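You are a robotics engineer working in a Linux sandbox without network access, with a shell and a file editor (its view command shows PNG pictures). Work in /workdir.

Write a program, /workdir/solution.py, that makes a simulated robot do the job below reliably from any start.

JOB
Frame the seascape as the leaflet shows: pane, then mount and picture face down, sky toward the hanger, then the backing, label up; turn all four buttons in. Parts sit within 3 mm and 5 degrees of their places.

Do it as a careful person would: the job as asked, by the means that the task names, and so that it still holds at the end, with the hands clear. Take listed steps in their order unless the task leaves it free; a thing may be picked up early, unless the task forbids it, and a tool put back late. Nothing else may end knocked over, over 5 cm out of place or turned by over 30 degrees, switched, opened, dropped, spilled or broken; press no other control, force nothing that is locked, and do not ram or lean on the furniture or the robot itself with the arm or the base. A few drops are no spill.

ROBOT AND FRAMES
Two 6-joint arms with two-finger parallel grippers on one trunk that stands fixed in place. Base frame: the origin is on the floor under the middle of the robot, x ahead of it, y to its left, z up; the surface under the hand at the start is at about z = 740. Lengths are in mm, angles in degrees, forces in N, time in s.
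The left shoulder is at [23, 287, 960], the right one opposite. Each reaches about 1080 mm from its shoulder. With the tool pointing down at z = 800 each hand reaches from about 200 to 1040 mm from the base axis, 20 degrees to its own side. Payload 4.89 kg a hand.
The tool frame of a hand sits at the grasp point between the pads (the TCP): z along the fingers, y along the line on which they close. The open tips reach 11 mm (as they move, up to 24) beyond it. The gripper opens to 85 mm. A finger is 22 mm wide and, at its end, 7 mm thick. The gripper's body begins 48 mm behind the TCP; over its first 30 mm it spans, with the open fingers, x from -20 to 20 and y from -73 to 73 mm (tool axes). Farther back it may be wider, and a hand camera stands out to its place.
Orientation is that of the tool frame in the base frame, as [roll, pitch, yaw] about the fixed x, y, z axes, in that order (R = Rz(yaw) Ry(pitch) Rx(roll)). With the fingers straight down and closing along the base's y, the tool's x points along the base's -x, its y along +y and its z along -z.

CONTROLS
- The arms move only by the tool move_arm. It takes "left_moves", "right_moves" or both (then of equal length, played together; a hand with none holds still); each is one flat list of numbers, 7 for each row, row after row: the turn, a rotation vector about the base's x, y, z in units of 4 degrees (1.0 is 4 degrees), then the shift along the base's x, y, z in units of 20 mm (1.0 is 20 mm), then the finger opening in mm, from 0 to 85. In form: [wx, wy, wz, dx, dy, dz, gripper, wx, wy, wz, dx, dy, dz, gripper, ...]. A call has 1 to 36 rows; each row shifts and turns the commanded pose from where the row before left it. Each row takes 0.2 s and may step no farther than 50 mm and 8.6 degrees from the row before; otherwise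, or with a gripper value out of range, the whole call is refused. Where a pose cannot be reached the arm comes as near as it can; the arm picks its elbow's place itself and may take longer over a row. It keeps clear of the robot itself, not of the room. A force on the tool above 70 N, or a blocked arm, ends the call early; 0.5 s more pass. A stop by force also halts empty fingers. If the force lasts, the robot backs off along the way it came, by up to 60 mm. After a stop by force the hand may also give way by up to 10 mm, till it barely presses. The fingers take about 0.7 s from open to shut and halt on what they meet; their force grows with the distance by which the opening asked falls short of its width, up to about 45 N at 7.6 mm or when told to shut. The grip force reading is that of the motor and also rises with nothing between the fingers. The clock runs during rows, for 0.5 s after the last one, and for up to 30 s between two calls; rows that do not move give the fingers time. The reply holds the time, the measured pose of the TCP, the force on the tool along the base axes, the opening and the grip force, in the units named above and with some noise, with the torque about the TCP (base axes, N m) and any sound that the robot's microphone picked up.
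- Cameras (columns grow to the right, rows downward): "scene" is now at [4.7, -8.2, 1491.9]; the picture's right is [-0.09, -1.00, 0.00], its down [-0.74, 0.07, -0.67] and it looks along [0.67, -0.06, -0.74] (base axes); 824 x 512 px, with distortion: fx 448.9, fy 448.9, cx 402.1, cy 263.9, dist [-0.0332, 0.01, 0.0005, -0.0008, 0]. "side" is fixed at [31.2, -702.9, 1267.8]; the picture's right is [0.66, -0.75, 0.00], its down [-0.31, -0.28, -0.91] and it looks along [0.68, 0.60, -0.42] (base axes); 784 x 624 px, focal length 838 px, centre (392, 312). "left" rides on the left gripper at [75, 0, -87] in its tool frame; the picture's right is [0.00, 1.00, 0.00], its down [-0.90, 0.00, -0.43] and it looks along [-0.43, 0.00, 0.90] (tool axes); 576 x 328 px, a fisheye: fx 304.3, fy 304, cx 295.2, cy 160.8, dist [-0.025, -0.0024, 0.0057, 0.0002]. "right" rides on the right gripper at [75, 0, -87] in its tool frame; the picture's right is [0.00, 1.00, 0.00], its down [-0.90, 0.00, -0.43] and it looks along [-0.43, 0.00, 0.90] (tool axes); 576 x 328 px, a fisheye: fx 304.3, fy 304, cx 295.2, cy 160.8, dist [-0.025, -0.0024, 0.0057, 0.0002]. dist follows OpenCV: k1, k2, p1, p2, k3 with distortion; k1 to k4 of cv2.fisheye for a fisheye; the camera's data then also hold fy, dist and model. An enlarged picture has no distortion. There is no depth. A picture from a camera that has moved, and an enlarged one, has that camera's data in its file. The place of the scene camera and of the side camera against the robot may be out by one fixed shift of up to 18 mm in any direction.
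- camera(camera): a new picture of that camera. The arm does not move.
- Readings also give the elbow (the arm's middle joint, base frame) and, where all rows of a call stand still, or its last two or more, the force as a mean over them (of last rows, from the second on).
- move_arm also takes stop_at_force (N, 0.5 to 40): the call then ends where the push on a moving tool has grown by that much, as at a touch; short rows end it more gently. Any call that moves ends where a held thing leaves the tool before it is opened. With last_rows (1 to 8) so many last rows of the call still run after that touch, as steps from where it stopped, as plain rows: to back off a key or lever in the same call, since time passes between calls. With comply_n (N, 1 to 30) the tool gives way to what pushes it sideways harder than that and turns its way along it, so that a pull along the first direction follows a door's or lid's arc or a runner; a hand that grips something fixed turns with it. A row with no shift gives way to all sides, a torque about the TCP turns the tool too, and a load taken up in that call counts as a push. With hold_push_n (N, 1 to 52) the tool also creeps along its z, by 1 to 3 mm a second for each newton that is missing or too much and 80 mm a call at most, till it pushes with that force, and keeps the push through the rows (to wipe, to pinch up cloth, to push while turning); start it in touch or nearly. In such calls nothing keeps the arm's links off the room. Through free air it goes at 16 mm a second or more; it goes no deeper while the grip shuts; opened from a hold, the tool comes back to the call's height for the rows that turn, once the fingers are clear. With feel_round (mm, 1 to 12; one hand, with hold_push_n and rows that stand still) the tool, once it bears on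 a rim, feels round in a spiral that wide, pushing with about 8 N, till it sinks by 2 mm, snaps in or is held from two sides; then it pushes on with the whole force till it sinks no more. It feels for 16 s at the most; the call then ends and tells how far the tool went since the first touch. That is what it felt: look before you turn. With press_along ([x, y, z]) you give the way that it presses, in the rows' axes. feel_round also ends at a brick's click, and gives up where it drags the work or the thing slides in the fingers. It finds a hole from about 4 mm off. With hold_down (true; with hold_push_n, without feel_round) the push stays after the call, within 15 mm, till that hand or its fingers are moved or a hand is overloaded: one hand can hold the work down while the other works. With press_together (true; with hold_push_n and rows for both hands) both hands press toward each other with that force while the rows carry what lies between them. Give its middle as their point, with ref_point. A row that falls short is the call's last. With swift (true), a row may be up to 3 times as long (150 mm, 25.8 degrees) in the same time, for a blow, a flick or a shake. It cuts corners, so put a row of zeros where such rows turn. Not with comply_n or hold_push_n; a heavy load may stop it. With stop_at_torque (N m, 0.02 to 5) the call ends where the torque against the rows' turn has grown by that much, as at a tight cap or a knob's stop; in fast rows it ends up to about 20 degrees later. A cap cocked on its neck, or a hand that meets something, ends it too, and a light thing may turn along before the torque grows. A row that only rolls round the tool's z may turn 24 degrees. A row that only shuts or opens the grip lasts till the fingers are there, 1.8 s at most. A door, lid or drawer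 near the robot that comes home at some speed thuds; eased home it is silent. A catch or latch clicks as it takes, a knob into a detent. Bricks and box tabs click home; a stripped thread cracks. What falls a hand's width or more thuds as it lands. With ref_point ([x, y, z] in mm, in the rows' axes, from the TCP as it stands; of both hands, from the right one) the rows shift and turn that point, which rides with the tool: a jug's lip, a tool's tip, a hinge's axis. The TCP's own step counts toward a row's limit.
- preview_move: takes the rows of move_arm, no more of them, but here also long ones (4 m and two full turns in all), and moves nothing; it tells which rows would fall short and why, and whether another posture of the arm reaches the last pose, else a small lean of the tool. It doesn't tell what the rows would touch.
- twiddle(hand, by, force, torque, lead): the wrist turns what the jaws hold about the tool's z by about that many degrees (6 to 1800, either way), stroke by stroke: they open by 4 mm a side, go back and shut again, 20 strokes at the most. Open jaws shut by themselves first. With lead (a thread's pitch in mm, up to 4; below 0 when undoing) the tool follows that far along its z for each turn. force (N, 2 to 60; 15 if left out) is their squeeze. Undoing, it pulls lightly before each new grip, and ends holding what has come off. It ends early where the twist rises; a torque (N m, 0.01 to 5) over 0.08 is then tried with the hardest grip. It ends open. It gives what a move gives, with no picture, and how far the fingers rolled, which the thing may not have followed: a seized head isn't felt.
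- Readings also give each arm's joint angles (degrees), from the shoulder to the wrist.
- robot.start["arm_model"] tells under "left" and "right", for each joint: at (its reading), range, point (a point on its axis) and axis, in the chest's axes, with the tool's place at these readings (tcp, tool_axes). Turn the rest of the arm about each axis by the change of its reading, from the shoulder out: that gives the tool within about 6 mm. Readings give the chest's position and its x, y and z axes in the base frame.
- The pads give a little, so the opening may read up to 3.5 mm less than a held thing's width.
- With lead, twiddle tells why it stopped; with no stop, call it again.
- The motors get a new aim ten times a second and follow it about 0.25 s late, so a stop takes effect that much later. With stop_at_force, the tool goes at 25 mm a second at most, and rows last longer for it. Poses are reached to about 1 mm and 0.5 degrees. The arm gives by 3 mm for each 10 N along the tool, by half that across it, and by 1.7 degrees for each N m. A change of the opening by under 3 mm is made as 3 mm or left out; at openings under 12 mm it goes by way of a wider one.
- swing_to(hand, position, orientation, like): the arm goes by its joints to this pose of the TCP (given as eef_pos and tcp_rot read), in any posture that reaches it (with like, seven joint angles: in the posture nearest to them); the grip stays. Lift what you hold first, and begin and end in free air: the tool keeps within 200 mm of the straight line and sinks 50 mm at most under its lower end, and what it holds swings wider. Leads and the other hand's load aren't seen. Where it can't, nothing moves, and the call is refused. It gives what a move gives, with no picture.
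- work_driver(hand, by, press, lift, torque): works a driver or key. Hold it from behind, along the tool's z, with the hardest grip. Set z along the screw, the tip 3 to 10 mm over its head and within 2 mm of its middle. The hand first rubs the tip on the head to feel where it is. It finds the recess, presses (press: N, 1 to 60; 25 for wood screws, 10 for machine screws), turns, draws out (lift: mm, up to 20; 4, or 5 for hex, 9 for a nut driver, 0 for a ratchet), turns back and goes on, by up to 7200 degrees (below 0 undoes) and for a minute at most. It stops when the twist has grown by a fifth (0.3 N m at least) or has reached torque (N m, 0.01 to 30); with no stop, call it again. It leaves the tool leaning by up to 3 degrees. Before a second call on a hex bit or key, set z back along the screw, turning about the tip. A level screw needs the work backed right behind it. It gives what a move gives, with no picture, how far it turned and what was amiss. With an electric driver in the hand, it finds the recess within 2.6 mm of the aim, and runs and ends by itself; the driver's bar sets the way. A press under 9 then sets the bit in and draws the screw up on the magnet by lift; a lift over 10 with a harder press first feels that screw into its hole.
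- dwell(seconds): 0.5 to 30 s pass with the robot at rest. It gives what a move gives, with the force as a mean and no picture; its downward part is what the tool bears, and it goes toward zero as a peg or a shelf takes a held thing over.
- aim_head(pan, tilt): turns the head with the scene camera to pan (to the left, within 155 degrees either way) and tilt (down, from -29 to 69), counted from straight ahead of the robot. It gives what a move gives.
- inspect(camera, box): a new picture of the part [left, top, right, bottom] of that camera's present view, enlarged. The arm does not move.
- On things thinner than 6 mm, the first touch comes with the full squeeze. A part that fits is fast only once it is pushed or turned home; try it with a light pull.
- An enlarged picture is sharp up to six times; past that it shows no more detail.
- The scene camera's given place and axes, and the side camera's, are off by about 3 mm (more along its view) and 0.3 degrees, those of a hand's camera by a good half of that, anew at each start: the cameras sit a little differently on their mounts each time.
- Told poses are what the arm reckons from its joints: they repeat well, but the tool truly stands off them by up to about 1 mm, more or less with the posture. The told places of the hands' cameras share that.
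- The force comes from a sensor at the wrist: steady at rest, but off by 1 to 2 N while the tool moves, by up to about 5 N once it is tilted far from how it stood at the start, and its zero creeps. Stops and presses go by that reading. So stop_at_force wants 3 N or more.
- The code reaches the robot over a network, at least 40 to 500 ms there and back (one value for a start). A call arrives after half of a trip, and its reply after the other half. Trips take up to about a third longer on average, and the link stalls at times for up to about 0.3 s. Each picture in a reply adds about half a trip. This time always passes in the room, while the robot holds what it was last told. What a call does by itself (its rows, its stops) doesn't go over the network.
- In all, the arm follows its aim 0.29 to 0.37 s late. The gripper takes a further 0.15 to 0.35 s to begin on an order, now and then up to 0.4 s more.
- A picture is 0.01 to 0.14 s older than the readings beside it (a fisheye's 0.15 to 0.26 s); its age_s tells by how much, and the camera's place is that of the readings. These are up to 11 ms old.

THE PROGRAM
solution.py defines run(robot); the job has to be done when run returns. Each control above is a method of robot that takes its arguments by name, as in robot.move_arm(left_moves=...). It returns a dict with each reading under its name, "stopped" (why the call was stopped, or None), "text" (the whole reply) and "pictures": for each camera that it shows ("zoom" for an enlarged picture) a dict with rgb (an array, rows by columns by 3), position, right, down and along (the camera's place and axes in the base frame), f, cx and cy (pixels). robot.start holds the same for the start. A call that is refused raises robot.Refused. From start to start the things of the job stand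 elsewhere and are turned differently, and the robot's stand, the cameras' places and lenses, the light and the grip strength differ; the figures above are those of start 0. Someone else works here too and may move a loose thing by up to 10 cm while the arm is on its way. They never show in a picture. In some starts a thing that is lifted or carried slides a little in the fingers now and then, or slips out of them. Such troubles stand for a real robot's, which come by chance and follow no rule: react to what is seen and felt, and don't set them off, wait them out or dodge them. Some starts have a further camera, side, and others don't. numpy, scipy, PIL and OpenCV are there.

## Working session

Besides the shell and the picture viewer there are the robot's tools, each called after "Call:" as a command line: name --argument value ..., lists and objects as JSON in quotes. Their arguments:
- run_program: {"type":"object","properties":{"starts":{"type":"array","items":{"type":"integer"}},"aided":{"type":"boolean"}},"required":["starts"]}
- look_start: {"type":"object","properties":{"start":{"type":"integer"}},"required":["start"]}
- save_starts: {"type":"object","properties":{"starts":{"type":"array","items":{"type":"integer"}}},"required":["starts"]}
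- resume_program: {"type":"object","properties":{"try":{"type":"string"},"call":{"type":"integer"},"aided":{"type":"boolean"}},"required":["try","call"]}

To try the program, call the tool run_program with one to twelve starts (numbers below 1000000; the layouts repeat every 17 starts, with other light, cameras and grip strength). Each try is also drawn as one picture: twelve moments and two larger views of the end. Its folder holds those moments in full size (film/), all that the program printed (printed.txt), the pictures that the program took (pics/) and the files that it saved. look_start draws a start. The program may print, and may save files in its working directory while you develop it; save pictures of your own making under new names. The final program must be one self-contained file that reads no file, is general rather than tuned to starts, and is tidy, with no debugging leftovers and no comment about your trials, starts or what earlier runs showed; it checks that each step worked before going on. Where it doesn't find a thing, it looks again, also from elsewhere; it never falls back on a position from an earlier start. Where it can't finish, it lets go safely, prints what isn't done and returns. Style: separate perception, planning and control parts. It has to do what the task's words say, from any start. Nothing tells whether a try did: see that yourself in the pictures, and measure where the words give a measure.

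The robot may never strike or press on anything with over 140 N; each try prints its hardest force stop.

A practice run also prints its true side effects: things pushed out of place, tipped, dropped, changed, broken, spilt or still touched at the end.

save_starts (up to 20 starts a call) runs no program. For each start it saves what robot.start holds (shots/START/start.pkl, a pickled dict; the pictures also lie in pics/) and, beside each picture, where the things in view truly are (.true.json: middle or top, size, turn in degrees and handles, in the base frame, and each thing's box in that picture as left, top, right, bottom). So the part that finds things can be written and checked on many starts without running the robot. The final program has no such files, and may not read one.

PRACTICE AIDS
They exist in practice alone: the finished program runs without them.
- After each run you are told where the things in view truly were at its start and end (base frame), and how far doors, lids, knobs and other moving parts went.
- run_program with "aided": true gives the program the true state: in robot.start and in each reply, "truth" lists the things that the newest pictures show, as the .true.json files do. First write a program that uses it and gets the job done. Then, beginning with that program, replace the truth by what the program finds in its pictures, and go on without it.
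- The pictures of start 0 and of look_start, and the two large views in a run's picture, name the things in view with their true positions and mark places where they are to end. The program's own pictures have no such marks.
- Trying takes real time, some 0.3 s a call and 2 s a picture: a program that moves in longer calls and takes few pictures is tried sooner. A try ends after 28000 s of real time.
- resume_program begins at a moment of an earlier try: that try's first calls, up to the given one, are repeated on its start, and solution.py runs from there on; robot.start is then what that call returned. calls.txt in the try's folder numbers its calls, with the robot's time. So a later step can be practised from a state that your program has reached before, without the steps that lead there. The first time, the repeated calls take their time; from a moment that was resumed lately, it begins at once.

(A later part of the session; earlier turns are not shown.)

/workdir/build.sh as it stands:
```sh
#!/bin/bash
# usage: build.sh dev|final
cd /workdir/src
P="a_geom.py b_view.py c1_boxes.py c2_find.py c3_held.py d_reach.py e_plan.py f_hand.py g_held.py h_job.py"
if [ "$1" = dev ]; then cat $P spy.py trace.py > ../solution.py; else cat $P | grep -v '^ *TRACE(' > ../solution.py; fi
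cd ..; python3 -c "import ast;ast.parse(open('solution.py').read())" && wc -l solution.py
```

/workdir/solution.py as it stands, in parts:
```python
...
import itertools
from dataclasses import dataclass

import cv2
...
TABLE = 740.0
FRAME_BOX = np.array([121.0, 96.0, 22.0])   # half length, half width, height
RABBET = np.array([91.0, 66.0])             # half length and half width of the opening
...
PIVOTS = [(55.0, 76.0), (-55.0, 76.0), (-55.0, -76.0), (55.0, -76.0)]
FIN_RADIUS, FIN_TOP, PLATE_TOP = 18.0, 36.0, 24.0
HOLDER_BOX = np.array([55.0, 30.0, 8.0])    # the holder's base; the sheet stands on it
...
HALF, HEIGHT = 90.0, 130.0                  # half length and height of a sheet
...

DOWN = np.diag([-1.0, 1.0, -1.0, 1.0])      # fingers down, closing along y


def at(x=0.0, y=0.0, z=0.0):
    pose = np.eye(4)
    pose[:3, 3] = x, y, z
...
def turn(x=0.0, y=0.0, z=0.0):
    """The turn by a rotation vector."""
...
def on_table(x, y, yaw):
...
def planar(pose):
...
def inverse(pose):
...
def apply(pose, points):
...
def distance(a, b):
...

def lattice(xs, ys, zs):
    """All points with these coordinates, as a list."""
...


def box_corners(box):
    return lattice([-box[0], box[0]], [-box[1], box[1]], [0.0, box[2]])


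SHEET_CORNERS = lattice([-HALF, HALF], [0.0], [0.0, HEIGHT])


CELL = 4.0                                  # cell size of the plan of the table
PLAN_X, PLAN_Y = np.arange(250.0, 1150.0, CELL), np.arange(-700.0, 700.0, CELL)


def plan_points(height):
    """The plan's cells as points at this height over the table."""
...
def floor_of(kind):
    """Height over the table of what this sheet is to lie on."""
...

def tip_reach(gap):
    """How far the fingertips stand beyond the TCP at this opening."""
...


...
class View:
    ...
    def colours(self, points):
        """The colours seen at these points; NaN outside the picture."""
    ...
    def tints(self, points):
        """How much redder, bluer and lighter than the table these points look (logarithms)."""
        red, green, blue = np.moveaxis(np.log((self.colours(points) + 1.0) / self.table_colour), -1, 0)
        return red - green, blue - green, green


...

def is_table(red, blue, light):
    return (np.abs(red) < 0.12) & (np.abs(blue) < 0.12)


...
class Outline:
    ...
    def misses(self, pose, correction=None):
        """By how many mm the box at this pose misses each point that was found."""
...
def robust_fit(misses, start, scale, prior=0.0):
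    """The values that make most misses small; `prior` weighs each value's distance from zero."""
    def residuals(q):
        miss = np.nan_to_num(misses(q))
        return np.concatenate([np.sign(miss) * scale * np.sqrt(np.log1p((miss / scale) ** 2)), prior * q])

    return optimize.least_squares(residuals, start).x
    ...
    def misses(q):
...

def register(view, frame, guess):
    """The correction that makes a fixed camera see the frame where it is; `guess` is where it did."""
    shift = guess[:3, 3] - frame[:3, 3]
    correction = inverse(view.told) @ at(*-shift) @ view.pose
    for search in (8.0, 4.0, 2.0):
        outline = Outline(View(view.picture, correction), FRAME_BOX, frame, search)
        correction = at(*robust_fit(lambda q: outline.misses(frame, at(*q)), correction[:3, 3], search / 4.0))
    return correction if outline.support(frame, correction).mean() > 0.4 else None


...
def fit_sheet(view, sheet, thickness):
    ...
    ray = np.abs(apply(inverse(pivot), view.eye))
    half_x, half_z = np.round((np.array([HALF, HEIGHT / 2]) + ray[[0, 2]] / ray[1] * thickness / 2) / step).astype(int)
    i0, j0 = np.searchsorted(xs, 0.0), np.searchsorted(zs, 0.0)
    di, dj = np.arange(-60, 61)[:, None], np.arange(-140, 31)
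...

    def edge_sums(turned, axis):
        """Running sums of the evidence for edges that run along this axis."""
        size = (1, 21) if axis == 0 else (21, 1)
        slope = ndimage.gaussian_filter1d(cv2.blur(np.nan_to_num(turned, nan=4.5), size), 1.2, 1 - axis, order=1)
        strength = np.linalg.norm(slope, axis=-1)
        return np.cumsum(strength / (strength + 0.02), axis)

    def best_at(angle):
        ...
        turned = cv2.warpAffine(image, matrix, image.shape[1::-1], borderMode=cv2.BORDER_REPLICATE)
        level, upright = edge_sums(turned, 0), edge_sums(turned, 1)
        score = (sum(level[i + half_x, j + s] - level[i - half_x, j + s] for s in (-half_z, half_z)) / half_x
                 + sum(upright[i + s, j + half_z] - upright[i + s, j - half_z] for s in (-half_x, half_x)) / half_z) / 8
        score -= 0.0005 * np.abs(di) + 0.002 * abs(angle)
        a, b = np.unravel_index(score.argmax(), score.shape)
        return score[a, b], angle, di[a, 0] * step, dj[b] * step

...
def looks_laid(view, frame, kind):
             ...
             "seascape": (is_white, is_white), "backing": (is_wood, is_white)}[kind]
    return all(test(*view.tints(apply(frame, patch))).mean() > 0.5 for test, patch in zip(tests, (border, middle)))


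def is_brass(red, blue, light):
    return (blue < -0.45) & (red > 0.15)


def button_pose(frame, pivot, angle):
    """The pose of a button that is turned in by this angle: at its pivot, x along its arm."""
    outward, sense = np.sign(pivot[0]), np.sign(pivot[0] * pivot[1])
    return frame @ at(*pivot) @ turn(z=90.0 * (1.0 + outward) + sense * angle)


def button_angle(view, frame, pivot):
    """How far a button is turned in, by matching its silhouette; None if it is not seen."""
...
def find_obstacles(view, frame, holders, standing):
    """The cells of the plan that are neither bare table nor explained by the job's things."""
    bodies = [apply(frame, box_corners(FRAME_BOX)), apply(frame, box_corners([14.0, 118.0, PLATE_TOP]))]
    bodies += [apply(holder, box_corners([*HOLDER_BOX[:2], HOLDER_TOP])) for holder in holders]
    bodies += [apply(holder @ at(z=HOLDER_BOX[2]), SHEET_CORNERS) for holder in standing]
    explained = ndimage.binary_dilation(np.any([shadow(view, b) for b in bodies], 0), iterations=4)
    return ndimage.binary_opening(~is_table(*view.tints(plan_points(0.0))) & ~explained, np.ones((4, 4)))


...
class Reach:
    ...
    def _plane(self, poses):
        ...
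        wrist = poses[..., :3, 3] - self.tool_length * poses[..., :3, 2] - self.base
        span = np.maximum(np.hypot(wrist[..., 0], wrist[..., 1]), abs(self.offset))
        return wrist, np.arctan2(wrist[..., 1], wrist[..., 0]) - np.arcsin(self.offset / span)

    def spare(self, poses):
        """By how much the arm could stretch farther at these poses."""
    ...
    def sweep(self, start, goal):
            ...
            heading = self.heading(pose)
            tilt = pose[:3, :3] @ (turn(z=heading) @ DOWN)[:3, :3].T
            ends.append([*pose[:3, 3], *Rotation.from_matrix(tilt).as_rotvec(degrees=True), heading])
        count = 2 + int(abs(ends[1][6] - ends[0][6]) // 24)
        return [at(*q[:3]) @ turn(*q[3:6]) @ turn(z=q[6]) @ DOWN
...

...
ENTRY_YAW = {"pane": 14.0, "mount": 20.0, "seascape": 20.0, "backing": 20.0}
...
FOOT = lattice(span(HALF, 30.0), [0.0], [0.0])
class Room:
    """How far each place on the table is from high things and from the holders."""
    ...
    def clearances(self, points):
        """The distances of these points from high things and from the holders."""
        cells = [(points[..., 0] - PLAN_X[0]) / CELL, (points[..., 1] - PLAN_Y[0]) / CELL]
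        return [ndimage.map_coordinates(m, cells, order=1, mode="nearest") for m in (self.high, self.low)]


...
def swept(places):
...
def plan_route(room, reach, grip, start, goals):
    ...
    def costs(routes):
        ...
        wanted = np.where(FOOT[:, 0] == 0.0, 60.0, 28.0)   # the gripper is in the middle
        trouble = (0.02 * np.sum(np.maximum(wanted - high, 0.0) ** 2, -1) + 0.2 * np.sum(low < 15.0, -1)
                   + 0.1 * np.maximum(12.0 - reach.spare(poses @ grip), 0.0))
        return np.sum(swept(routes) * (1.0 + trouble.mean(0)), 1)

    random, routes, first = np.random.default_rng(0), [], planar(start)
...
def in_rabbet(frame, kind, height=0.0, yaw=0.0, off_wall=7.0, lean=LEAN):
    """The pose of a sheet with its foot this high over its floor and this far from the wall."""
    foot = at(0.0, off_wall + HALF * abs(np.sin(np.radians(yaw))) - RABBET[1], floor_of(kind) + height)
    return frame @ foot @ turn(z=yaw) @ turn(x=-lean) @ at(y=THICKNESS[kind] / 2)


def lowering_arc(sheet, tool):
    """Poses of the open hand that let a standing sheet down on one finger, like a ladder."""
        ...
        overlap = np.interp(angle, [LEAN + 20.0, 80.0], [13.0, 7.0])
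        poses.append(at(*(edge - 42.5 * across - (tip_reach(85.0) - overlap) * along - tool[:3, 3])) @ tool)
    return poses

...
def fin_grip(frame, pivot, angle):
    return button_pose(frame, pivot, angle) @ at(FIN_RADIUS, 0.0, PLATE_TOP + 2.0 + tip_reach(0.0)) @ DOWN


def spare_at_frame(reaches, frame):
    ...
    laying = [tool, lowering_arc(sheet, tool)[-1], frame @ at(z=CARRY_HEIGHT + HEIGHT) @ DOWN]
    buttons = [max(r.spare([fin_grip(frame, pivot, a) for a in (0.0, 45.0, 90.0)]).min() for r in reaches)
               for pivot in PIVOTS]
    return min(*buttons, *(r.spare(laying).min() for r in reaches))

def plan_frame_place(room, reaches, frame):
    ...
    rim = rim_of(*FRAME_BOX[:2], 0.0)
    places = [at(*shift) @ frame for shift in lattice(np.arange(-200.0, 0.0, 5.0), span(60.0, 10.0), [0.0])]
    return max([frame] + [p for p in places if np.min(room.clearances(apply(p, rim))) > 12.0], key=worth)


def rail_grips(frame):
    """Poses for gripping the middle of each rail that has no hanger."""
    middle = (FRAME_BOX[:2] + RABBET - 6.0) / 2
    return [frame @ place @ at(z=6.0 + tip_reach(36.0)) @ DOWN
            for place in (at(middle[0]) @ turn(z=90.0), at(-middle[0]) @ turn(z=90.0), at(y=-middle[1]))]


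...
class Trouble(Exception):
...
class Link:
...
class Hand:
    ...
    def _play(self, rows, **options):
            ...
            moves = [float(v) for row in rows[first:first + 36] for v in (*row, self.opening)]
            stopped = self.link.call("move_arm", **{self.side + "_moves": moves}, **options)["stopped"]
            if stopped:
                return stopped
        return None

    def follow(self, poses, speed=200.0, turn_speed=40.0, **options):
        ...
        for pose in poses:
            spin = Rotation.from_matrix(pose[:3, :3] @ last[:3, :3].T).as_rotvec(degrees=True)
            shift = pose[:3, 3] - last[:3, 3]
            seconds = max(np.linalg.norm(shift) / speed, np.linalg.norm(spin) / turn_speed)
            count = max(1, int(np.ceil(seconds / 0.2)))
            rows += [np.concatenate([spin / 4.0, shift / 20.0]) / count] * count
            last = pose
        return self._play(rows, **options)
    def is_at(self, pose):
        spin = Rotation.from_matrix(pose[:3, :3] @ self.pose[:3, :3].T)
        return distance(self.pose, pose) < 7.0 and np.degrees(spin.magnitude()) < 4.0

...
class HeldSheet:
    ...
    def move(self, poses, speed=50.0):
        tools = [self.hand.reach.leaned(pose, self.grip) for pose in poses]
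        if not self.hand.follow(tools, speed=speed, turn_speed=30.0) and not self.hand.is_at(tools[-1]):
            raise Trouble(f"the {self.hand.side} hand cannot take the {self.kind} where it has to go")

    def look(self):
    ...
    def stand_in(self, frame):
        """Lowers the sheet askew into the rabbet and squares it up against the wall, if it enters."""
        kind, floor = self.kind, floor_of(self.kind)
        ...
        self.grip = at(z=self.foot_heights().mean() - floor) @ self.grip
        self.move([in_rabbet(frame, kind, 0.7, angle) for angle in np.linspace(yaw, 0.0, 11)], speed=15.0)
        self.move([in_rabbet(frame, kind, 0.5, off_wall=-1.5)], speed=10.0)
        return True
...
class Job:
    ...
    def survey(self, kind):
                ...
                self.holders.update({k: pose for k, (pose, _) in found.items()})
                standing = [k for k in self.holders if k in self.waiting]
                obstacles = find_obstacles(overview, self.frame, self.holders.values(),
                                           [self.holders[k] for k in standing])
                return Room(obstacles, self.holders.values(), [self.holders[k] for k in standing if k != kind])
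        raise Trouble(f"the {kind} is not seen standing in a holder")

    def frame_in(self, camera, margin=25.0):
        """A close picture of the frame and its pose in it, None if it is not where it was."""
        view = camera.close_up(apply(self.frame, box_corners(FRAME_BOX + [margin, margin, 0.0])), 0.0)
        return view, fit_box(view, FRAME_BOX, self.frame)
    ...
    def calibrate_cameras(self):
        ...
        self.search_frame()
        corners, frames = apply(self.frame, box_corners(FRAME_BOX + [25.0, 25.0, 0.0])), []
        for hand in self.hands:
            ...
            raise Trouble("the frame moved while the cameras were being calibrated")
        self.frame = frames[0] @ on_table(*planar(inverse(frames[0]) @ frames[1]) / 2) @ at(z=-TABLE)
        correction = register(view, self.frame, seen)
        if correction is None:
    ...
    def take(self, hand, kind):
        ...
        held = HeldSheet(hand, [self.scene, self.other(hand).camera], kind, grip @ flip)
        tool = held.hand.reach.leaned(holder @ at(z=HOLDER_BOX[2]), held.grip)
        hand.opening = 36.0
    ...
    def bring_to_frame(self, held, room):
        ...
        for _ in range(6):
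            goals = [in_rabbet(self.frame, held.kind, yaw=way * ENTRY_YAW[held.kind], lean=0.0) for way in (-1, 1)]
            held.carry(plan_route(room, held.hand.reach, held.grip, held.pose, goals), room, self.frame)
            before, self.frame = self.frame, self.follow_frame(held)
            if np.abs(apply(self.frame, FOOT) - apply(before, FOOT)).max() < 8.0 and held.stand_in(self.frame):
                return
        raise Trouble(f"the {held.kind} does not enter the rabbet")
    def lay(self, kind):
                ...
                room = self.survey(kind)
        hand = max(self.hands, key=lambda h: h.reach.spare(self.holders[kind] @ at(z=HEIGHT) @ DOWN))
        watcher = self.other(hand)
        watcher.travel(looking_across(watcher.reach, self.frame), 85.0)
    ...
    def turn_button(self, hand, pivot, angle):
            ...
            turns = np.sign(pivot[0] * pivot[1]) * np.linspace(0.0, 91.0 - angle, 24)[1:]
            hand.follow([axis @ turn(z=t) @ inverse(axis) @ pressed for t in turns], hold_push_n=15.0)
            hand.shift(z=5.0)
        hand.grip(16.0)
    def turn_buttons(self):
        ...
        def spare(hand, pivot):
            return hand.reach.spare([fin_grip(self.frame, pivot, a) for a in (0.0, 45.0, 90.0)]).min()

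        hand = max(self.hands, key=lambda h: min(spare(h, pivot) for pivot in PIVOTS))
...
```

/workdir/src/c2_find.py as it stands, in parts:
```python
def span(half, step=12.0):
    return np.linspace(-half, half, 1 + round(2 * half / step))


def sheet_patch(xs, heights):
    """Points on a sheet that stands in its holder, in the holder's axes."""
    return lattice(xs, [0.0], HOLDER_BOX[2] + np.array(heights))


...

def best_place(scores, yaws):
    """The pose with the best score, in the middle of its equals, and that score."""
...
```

```bash
cd /workdir && mv src/collect.py tmp/ && cp -r src tmp/src_before_tidy && python3 - <<'E'
def sub(path, old, new):
    path='src/'+path+'.py'; s=open(path).read(); assert s.count(old)==1, (path, old, s.count(old)); open(path,'w').write(s.replace(old,new))
sub('a_geom','from dataclasses import dataclass\n','')
sub('a_geom','''DOWN = np.diag([-1.0, 1.0, -1.0, 1.0])      # fingers down, closing along y
''','''DOWN = np.diag([-1.0, 1.0, -1.0, 1.0])      # fingers down, closing along y

CELL = 4.0                                  # cell size of the plan of the table
PLAN_X, PLAN_Y = np.arange(250.0, 1150.0, CELL), np.arange(-700.0, 700.0, CELL)
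''')
sub('a_geom','''SHEET_CORNERS = lattice([-HALF, HALF], [0.0], [0.0, HEIGHT])


CELL = 4.0                                  # cell size of the plan of the table
PLAN_X, PLAN_Y = np.arange(250.0, 1150.0, CELL), np.arange(-700.0, 700.0, CELL)
''','''def span(half, step=12.0):
    return np.linspace(-half, half, 1 + round(2 * half / step))


def rim_of(half_x, half_y, z):
    return np.vstack([lattice(span(half_x, 24.0), [-half_y, half_y], [z]),
                      lattice([-half_x, half_x], span(half_y, 24.0), [z])])
''')
sub('a_geom','''def box_corners(box):
    return lattice([-box[0], box[0]], [-box[1], box[1]], [0.0, box[2]])''','''def box_corners(box, margin=0.0):
    half_x, half_y = box[0] + margin, box[1] + margin
    return lattice([-half_x, half_x], [-half_y, half_y], [0.0, box[2]])''')
sub('a_geom','''def tip_reach(gap):''','''def button_pose(frame, pivot, angle):
    """The pose of a button that is turned in by this angle: at its pivot, x along its arm."""
    outward, sense = np.sign(pivot[0]), np.sign(pivot[0] * pivot[1])
    return frame @ at(*pivot) @ turn(z=90.0 * (1.0 + outward) + sense * angle)


def tip_reach(gap):''')
sub('c3_held','''def is_brass(red, blue, light):
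    return (blue < -0.45) & (red > 0.15)


def button_pose(frame, pivot, angle):
    """The pose of a button that is turned in by this angle: at its pivot, x along its arm."""
    outward, sense = np.sign(pivot[0]), np.sign(pivot[0] * pivot[1])
    return frame @ at(*pivot) @ turn(z=90.0 * (1.0 + outward) + sense * angle)


''','')
sub('b_view','''        red, green, blue = np.moveaxis(np.log((self.colours(points) + 1.0) / self.table_colour), -1, 0)
''','''        ratios = (self.colours(points) + 1.0) / self.table_colour
        red, green, blue = np.moveaxis(np.log(ratios), -1, 0)
''')
sub('b_view','''def is_table(red, blue, light):
    return (np.abs(red) < 0.12) & (np.abs(blue) < 0.12)
''','''def is_brass(red, blue, light):
    return (blue < -0.45) & (red > 0.15)


def is_table(red, blue, light):
    return (np.abs(red) < 0.12) & (np.abs(blue) < 0.12)


def not_(test):
    return lambda *tints: ~test(*tints)
''')
sub('c1_boxes','''        return np.concatenate([np.sign(miss) * scale * np.sqrt(np.log1p((miss / scale) ** 2)), prior * q])
''','''        softened = np.sign(miss) * scale * np.sqrt(np.log1p((miss / scale) ** 2))
        return np.concatenate([softened, prior * q])
''')
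sub('c1_boxes','''def register(view, frame, guess):
    """The correction that makes a fixed camera see the frame where it is; `guess` is where it did."""
    shift = guess[:3, 3] - frame[:3, 3]
''','''def register(view, frame, seen):
    """The correction that makes a fixed camera show the frame where it is, not where it is seen."""
    shift = seen[:3, 3] - frame[:3, 3]
''')
sub('c1_boxes','''        correction = at(*robust_fit(lambda q: outline.misses(frame, at(*q)), correction[:3, 3], search / 4.0))
''','''        shift = robust_fit(lambda q: outline.misses(frame, at(*q)), correction[:3, 3], search / 4.0)
        correction = at(*shift)
''')
s=open('src/c2_find.py').read(); b=s.index('def best_place')
open('src/c2_find.py','w').write('''def on_face(xs, heights):
    """Points on a sheet that stands in its holder, in the holder's axes."""
    return lattice(xs, [0.0], HOLDER_BOX[2] + np.array(heights))


# How things look: patches of points, each with the test its colours pass and its weight.
FRAME_RAILS = np.vstack([rim_of(115.0, 91.0, 22.0), rim_of(97.0, 71.0, 22.0)])
FRAME_LOOK = [(FRAME_RAILS, is_wood, 2.0), (rim_of(141.0, 116.0, 11.0), not_(is_wood), 1.0)]
HOLDER_FRONT = np.vstack([lattice(span(49.0), [14.0, 25.0], [8.0]),
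                          lattice(span(49.0), [6.0], [24.0])])
HOLDER_LOOK = [(HOLDER_FRONT, is_wood, 1.0),
               (lattice(span(54.0), [38.0], [0.0]), is_table, 0.4),
               (lattice([-66.0], [16.0, 23.0, 30.0], [4.0]), not_(is_wood), 0.3),
               (lattice([66.0], [16.0, 23.0, 30.0], [4.0]), not_(is_wood), 0.3)]
FACE_BORDER = np.vstack([on_face([-80.0, 80.0], [25.0, 45.0, 65.0, 85.0, 105.0]),
                         on_face(span(80.0, 20.0), [122.0])])
BESIDE_FACE = np.vstack([on_face([-100.0, 100.0], [85.0, 105.0, 122.0]),
                         on_face(span(80.0, 20.0), [139.0])])
SHEET_LOOKS = {
    "mount": [(FACE_BORDER, is_white, 3.0),
              (on_face(span(50.0, 20.0), [45.0, 85.0]), not_(is_white), 1.0),
              (BESIDE_FACE, not_(is_white), 1.0)],
    "seascape": [(on_face(span(84.0), [105.0, 122.0]), is_sky, 3.0),
                 (BESIDE_FACE, not_(is_sky), 2.0)],
    "backing": [(on_face(span(84.0, 20.0), [45.0, 85.0, 122.0]), is_wood, 3.0),
                (BESIDE_FACE, not_(is_wood), 2.0)],
    "pane": [(on_face(span(84.0), [38.0, 55.0]), is_table, 1.0)],
}


def match_scores(view, look, yaws):
    """For each yaw and each cell of the plan: how well a thing there has this look, 0 to 1."""
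    heights = np.unique(np.vstack([points for points, _, _ in look])[:, 2])
    tints = {z: view.tints(plan_points(z)) for z in heights}
    pad, (rows, columns) = 50, (len(PLAN_X), len(PLAN_Y))
    total = np.zeros((len(yaws), rows, columns), np.float32)
    for points, test, weight in look:
        passed = {z: np.pad(test(*tints[z]), pad).astype(np.uint8) for z in np.unique(points[:, 2])}
        for score, yaw in zip(total, yaws):
            cells = pad + np.round(apply(turn(z=yaw), points)[:, :2] / CELL).astype(int)
            count = sum(passed[z][i:i + rows, j:j + columns]
                        for (i, j), z in zip(cells, points[:, 2]))
            score += weight * np.log(0.15 + 0.85 * count / np.float32(len(points)))
    return np.exp(total / sum(weight for _, _, weight in look))


'''+s[b:])
sub('c3_held','''    half_x, half_z = np.round((np.array([HALF, HEIGHT / 2]) + ray[[0, 2]] / ray[1] * thickness / 2) / step).astype(int)
''','''    flanks = ray[[0, 2]] / ray[1] * thickness / 2   # the edges' faces make it look larger
    half_x, half_z = np.round((flanks + [HALF, HEIGHT / 2]) / step).astype(int)
''')
sub('c3_held','''        size = (1, 21) if axis == 0 else (21, 1)
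        slope = ndimage.gaussian_filter1d(cv2.blur(np.nan_to_num(turned, nan=4.5), size), 1.2, 1 - axis, order=1)
''','''        smeared = cv2.blur(np.nan_to_num(turned, nan=4.5), (1, 21) if axis == 0 else (21, 1))
        slope = ndimage.gaussian_filter1d(smeared, 1.2, 1 - axis, order=1)
''')
sub('c3_held','''        score = (sum(level[i + half_x, j + s] - level[i - half_x, j + s] for s in (-half_z, half_z)) / half_x
                 + sum(upright[i + s, j + half_z] - upright[i + s, j - half_z] for s in (-half_x, half_x)) / half_z) / 8
        score -= 0.0005 * np.abs(di) + 0.002 * abs(angle)
''','''        long = sum(level[i + half_x, k] - level[i - half_x, k] for k in (j - half_z, j + half_z))
        ends = sum(upright[k, j + half_z] - upright[k, j - half_z] for k in (i - half_x, i + half_x))
        score = (long / half_x + ends / half_z) / 8 - 0.0005 * np.abs(di) - 0.002 * abs(angle)
'''.replace('''        ends = sum(upright[k, j + half_z] - upright[k, j - half_z] for k in (i - half_x, i + half_x))
''','''        ends = sum(plumb[k, j + half_z] - plumb[k, j - half_z] for k in (i - half_x, i + half_x))
'''))
sub('c3_held','level, upright = edge_sums','level, plumb = edge_sums')
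sub('c3_held','''    return all(test(*view.tints(apply(frame, patch))).mean() > 0.5 for test, patch in zip(tests, (border, middle)))
''','''    return all(test(*view.tints(apply(frame, patch))).mean() > 0.5
               for test, patch in zip(tests, (border, middle)))
''')
sub('c3_held','''    bodies = [apply(frame, box_corners(FRAME_BOX)), apply(frame, box_corners([14.0, 118.0, PLATE_TOP]))]
''','''    hanger, sheet = [14.0, 118.0, PLATE_TOP], [HALF, 0.0, HEIGHT]
    bodies = [apply(frame, box_corners(box)) for box in (FRAME_BOX, hanger)]
''')
sub('c3_held','at(z=HOLDER_BOX[2]), SHEET_CORNERS)','at(z=HOLDER_BOX[2]), box_corners(sheet))')
sub('c3_held','''    return ndimage.binary_opening(~is_table(*view.tints(plan_points(0.0))) & ~explained, np.ones((4, 4)))
''','''    bare = is_table(*view.tints(plan_points(0.0)))
    return ndimage.binary_opening(~bare & ~explained, np.ones((4, 4)))
''')
sub('d_reach','''        span = np.maximum(np.hypot(wrist[..., 0], wrist[..., 1]), abs(self.offset))
        return wrist, np.arctan2(wrist[..., 1], wrist[..., 0]) - np.arcsin(self.offset / span)''','''        radius = np.maximum(np.hypot(wrist[..., 0], wrist[..., 1]), abs(self.offset))
        return wrist, np.arctan2(wrist[..., 1], wrist[..., 0]) - np.arcsin(self.offset / radius)''')
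sub('d_reach','''            tilt = pose[:3, :3] @ (turn(z=heading) @ DOWN)[:3, :3].T
            ends.append([*pose[:3, 3], *Rotation.from_matrix(tilt).as_rotvec(degrees=True), heading])
''','''            ends.append([*pose[:3, 3], *spin(turn(z=heading) @ DOWN, pose), heading])
''')
sub('a_geom','''def lattice(''','''def spin(a, b):
    """The rotation vector that turns one pose's axes into the other's."""
    return Rotation.from_matrix(b[:3, :3] @ a[:3, :3].T).as_rotvec(degrees=True)


def lattice(''')
sub('f_hand','''            spin = Rotation.from_matrix(pose[:3, :3] @ last[:3, :3].T).as_rotvec(degrees=True)
            shift = pose[:3, 3] - last[:3, 3]
            seconds = max(np.linalg.norm(shift) / speed, np.linalg.norm(spin) / turn_speed)
            count = max(1, int(np.ceil(seconds / 0.2)))
            rows += [np.concatenate([spin / 4.0, shift / 20.0]) / count] * count
''','''            rotation, shift = spin(last, pose), pose[:3, 3] - last[:3, 3]
            seconds = max(np.linalg.norm(shift) / speed, np.linalg.norm(rotation) / turn_speed)
            count = max(1, int(np.ceil(seconds / 0.2)))
            rows += [np.concatenate([rotation / 4.0, shift / 20.0]) / count] * count
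''')
sub('f_hand','''        spin = Rotation.from_matrix(pose[:3, :3] @ self.pose[:3, :3].T)
        return distance(self.pose, pose) < 7.0 and np.degrees(spin.magnitude()) < 4.0''','''        return distance(self.pose, pose) < 7.0 and np.linalg.norm(spin(self.pose, pose)) < 4.0''')
sub('f_hand','''            stopped = self.link.call("move_arm", **{self.side + "_moves": moves}, **options)["stopped"]
            if stopped:
                return stopped
''','''            reply = self.link.call("move_arm", **{self.side + "_moves": moves}, **options)
            if reply["stopped"]:
                return reply["stopped"]
''')
sub('e_plan','''        return [ndimage.map_coordinates(m, cells, order=1, mode="nearest") for m in (self.high, self.low)]
''','''        return [ndimage.map_coordinates(distances, cells, order=1, mode="nearest")
                for distances in (self.high, self.low)]
''')
sub('e_plan','''        trouble = (0.02 * np.sum(np.maximum(wanted - high, 0.0) ** 2, -1) + 0.2 * np.sum(low < 15.0, -1)
                   + 0.1 * np.maximum(12.0 - reach.spare(poses @ grip), 0.0))
        return np.sum(swept(routes) * (1.0 + trouble.mean(0)), 1)
''','''        risk = (0.02 * np.sum(np.maximum(wanted - high, 0.0) ** 2, -1)
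                + 0.2 * np.sum(low < 15.0, -1)
                + 0.1 * np.maximum(12.0 - reach.spare(poses @ grip), 0.0))
        return np.sum(swept(routes) * (1.0 + risk.mean(0)), 1)
''')
sub('e_plan','''    foot = at(0.0, off_wall + HALF * abs(np.sin(np.radians(yaw))) - RABBET[1], floor_of(kind) + height)
''','''    swing = HALF * abs(np.sin(np.radians(yaw)))
    foot = at(0.0, off_wall + swing - RABBET[1], floor_of(kind) + height)
''')
sub('e_plan','''def lowering_arc(''','''def entry_places(frame, kind):
    """The two places over the frame from which a sheet may go down into the rabbet."""
    return [in_rabbet(frame, kind, yaw=way * ENTRY_YAW[kind], lean=0.0) for way in (-1.0, 1.0)]


def lowering_arc(''')
sub('e_plan','''        poses.append(at(*(edge - 42.5 * across - (tip_reach(85.0) - overlap) * along - tool[:3, 3])) @ tool)
''','''        tcp = edge - 42.5 * across - (tip_reach(85.0) - overlap) * along
        poses.append(at(*(tcp - tool[:3, 3])) @ tool)
''')
sub('e_plan','''    return button_pose(frame, pivot, angle) @ at(FIN_RADIUS, 0.0, PLATE_TOP + 2.0 + tip_reach(0.0)) @ DOWN
''','''    height = PLATE_TOP + 2.0 + tip_reach(0.0)
    return button_pose(frame, pivot, angle) @ at(FIN_RADIUS, 0.0, height) @ DOWN


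def spare_at_button(reach, frame, pivot):
    return reach.spare([fin_grip(frame, pivot, angle) for angle in (0.0, 45.0, 90.0)]).min()
''')
sub('e_plan','''    buttons = [max(r.spare([fin_grip(frame, pivot, a) for a in (0.0, 45.0, 90.0)]).min() for r in reaches)
               for pivot in PIVOTS]
''','''    buttons = [max(spare_at_button(r, frame, pivot) for r in reaches) for pivot in PIVOTS]
''')
sub('e_plan','''    places = [at(*shift) @ frame for shift in lattice(np.arange(-200.0, 0.0, 5.0), span(60.0, 10.0), [0.0])]
    return max([frame] + [p for p in places if np.min(room.clearances(apply(p, rim))) > 12.0], key=worth)
''','''    shifts = lattice(np.arange(-200.0, 0.0, 5.0), span(60.0, 10.0), [0.0])
    places = [at(*shift) @ frame for shift in shifts]
    free = [place for place in places if np.min(room.clearances(apply(place, rim))) > 12.0]
    return max([frame] + free, key=worth)
''')
sub('e_plan','''    middle = (FRAME_BOX[:2] + RABBET - 6.0) / 2
    return [frame @ place @ at(z=6.0 + tip_reach(36.0)) @ DOWN
            for place in (at(middle[0]) @ turn(z=90.0), at(-middle[0]) @ turn(z=90.0), at(y=-middle[1]))]
''','''    x, y = (FRAME_BOX[:2] + RABBET - 6.0) / 2
    return [frame @ place @ at(z=6.0 + tip_reach(36.0)) @ DOWN
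            for place in (at(x) @ turn(z=90.0), at(-x) @ turn(z=90.0), at(y=-y))]
''')
sub('g_held','''        if not self.hand.follow(tools, speed=speed, turn_speed=30.0) and not self.hand.is_at(tools[-1]):
            raise Trouble(f"the {self.hand.side} hand cannot take the {self.kind} where it has to go")
''','''        stopped = self.hand.follow(tools, speed=speed, turn_speed=30.0)
        if not stopped and not self.hand.is_at(tools[-1]):
            raise Trouble(f"the arm cannot take the {self.kind} where it has to go")
''')
sub('g_held','''"""Lowers the sheet askew into the rabbet and squares it up against the wall, if it enters."""''','''"""Lowers the sheet askew into the rabbet and squares it up; tells whether it entered."""''')
sub('g_held','''        self.move([in_rabbet(frame, kind, 0.7, angle) for angle in np.linspace(yaw, 0.0, 11)], speed=15.0)
''','''        self.move([in_rabbet(frame, kind, 0.7, a) for a in np.linspace(yaw, 0.0, 11)], speed=15.0)
''')
sub('h_job','''                standing = [k for k in self.holders if k in self.waiting]
                obstacles = find_obstacles(overview, self.frame, self.holders.values(),
                                           [self.holders[k] for k in standing])
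                return Room(obstacles, self.holders.values(), [self.holders[k] for k in standing if k != kind])
''','''                holders = list(self.holders.values())
                others = [self.holders[k] for k in self.holders if k in self.waiting and k != kind]
                standing = others + [self.holders[kind]]
                obstacles = find_obstacles(overview, self.frame, holders, standing)
                return Room(obstacles, holders, others)
''')
sub('h_job','box_corners(FRAME_BOX + [margin, margin, 0.0])','box_corners(FRAME_BOX, margin)')
sub('h_job','box_corners(FRAME_BOX + [25.0, 25.0, 0.0])','box_corners(FRAME_BOX, 25.0)')
sub('h_job','''        self.frame = frames[0] @ on_table(*planar(inverse(frames[0]) @ frames[1]) / 2) @ at(z=-TABLE)
''','''        x, y, yaw = planar(inverse(frames[0]) @ frames[1]) / 2
        self.frame = frames[0] @ at(x, y) @ turn(z=yaw)
''')
sub('h_job','''            goals = [in_rabbet(self.frame, held.kind, yaw=way * ENTRY_YAW[held.kind], lean=0.0) for way in (-1, 1)]
            held.carry(plan_route(room, held.hand.reach, held.grip, held.pose, goals), room, self.frame)
            before, self.frame = self.frame, self.follow_frame(held)
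            if np.abs(apply(self.frame, FOOT) - apply(before, FOOT)).max() < 8.0 and held.stand_in(self.frame):
''','''            goals = entry_places(self.frame, held.kind)
            route = plan_route(room, held.hand.reach, held.grip, held.pose, goals)
            held.carry(route, room, self.frame)
            before, self.frame = self.frame, self.follow_frame(held)
            moved = np.abs(apply(self.frame, FOOT) - apply(before, FOOT)).max()
            if moved < 8.0 and held.stand_in(self.frame):
''')
sub('h_job','''        hand = max(self.hands, key=lambda h: h.reach.spare(self.holders[kind] @ at(z=HEIGHT) @ DOWN))
''','''        top_edge = self.holders[kind] @ at(z=HEIGHT) @ DOWN
        hand = max(self.hands, key=lambda h: h.reach.spare(top_edge))
''')
sub('h_job','''            hand.follow([axis @ turn(z=t) @ inverse(axis) @ pressed for t in turns], hold_push_n=15.0)
''','''            arc = [axis @ turn(z=t) @ inverse(axis) @ pressed for t in turns]
            hand.follow(arc, hold_push_n=15.0)
''')
sub('h_job','''            return hand.reach.spare([fin_grip(self.frame, pivot, a) for a in (0.0, 45.0, 90.0)]).min()
''','''            return spare_at_button(hand.reach, self.frame, pivot)
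''')
sub('h_job','tool = held.hand.reach.leaned','tool = hand.reach.leaned')
E
./build.sh final && awk 'length>100{print FNR": "$0}' solution.py; python3 - <<'E'
import ast,builtins,re
src=open('/workdir/solution.py').read(); t=ast.parse(src)
defs=[n.name for n in ast.walk(t) if isinstance(n,(ast.FunctionDef,ast.ClassDef))]+[x.id for n in t.body if isinstance(n,ast.Assign) for tg in n.targets for x in ast.walk(tg) if isinstance(x,ast.Name)]
print('unused',[d for d in defs if len(re.findall(r'\b'+d+r'\b',src))<2])
bound={x.id for x in ast.walk(t) if isinstance(x,ast.Name) and isinstance(x.ctx,ast.Store)}|set(defs)|{a.arg for a in ast.walk(t) if isinstance(a,ast.arg)}|{h.name for h in ast.walk(t) if isinstance(h,ast.ExceptHandler)}|{(a.asname or a.name) for a in ast.walk(t) if isinstance(a,ast.alias)}|set(dir(builtins))
print('undefined',{x.id for x in ast.walk(t) if isinstance(x,ast.Name)}-bound)
E
./build.sh dev
```

```text
1338 solution.py
unused []
undefined set()
1410 solution.py
```

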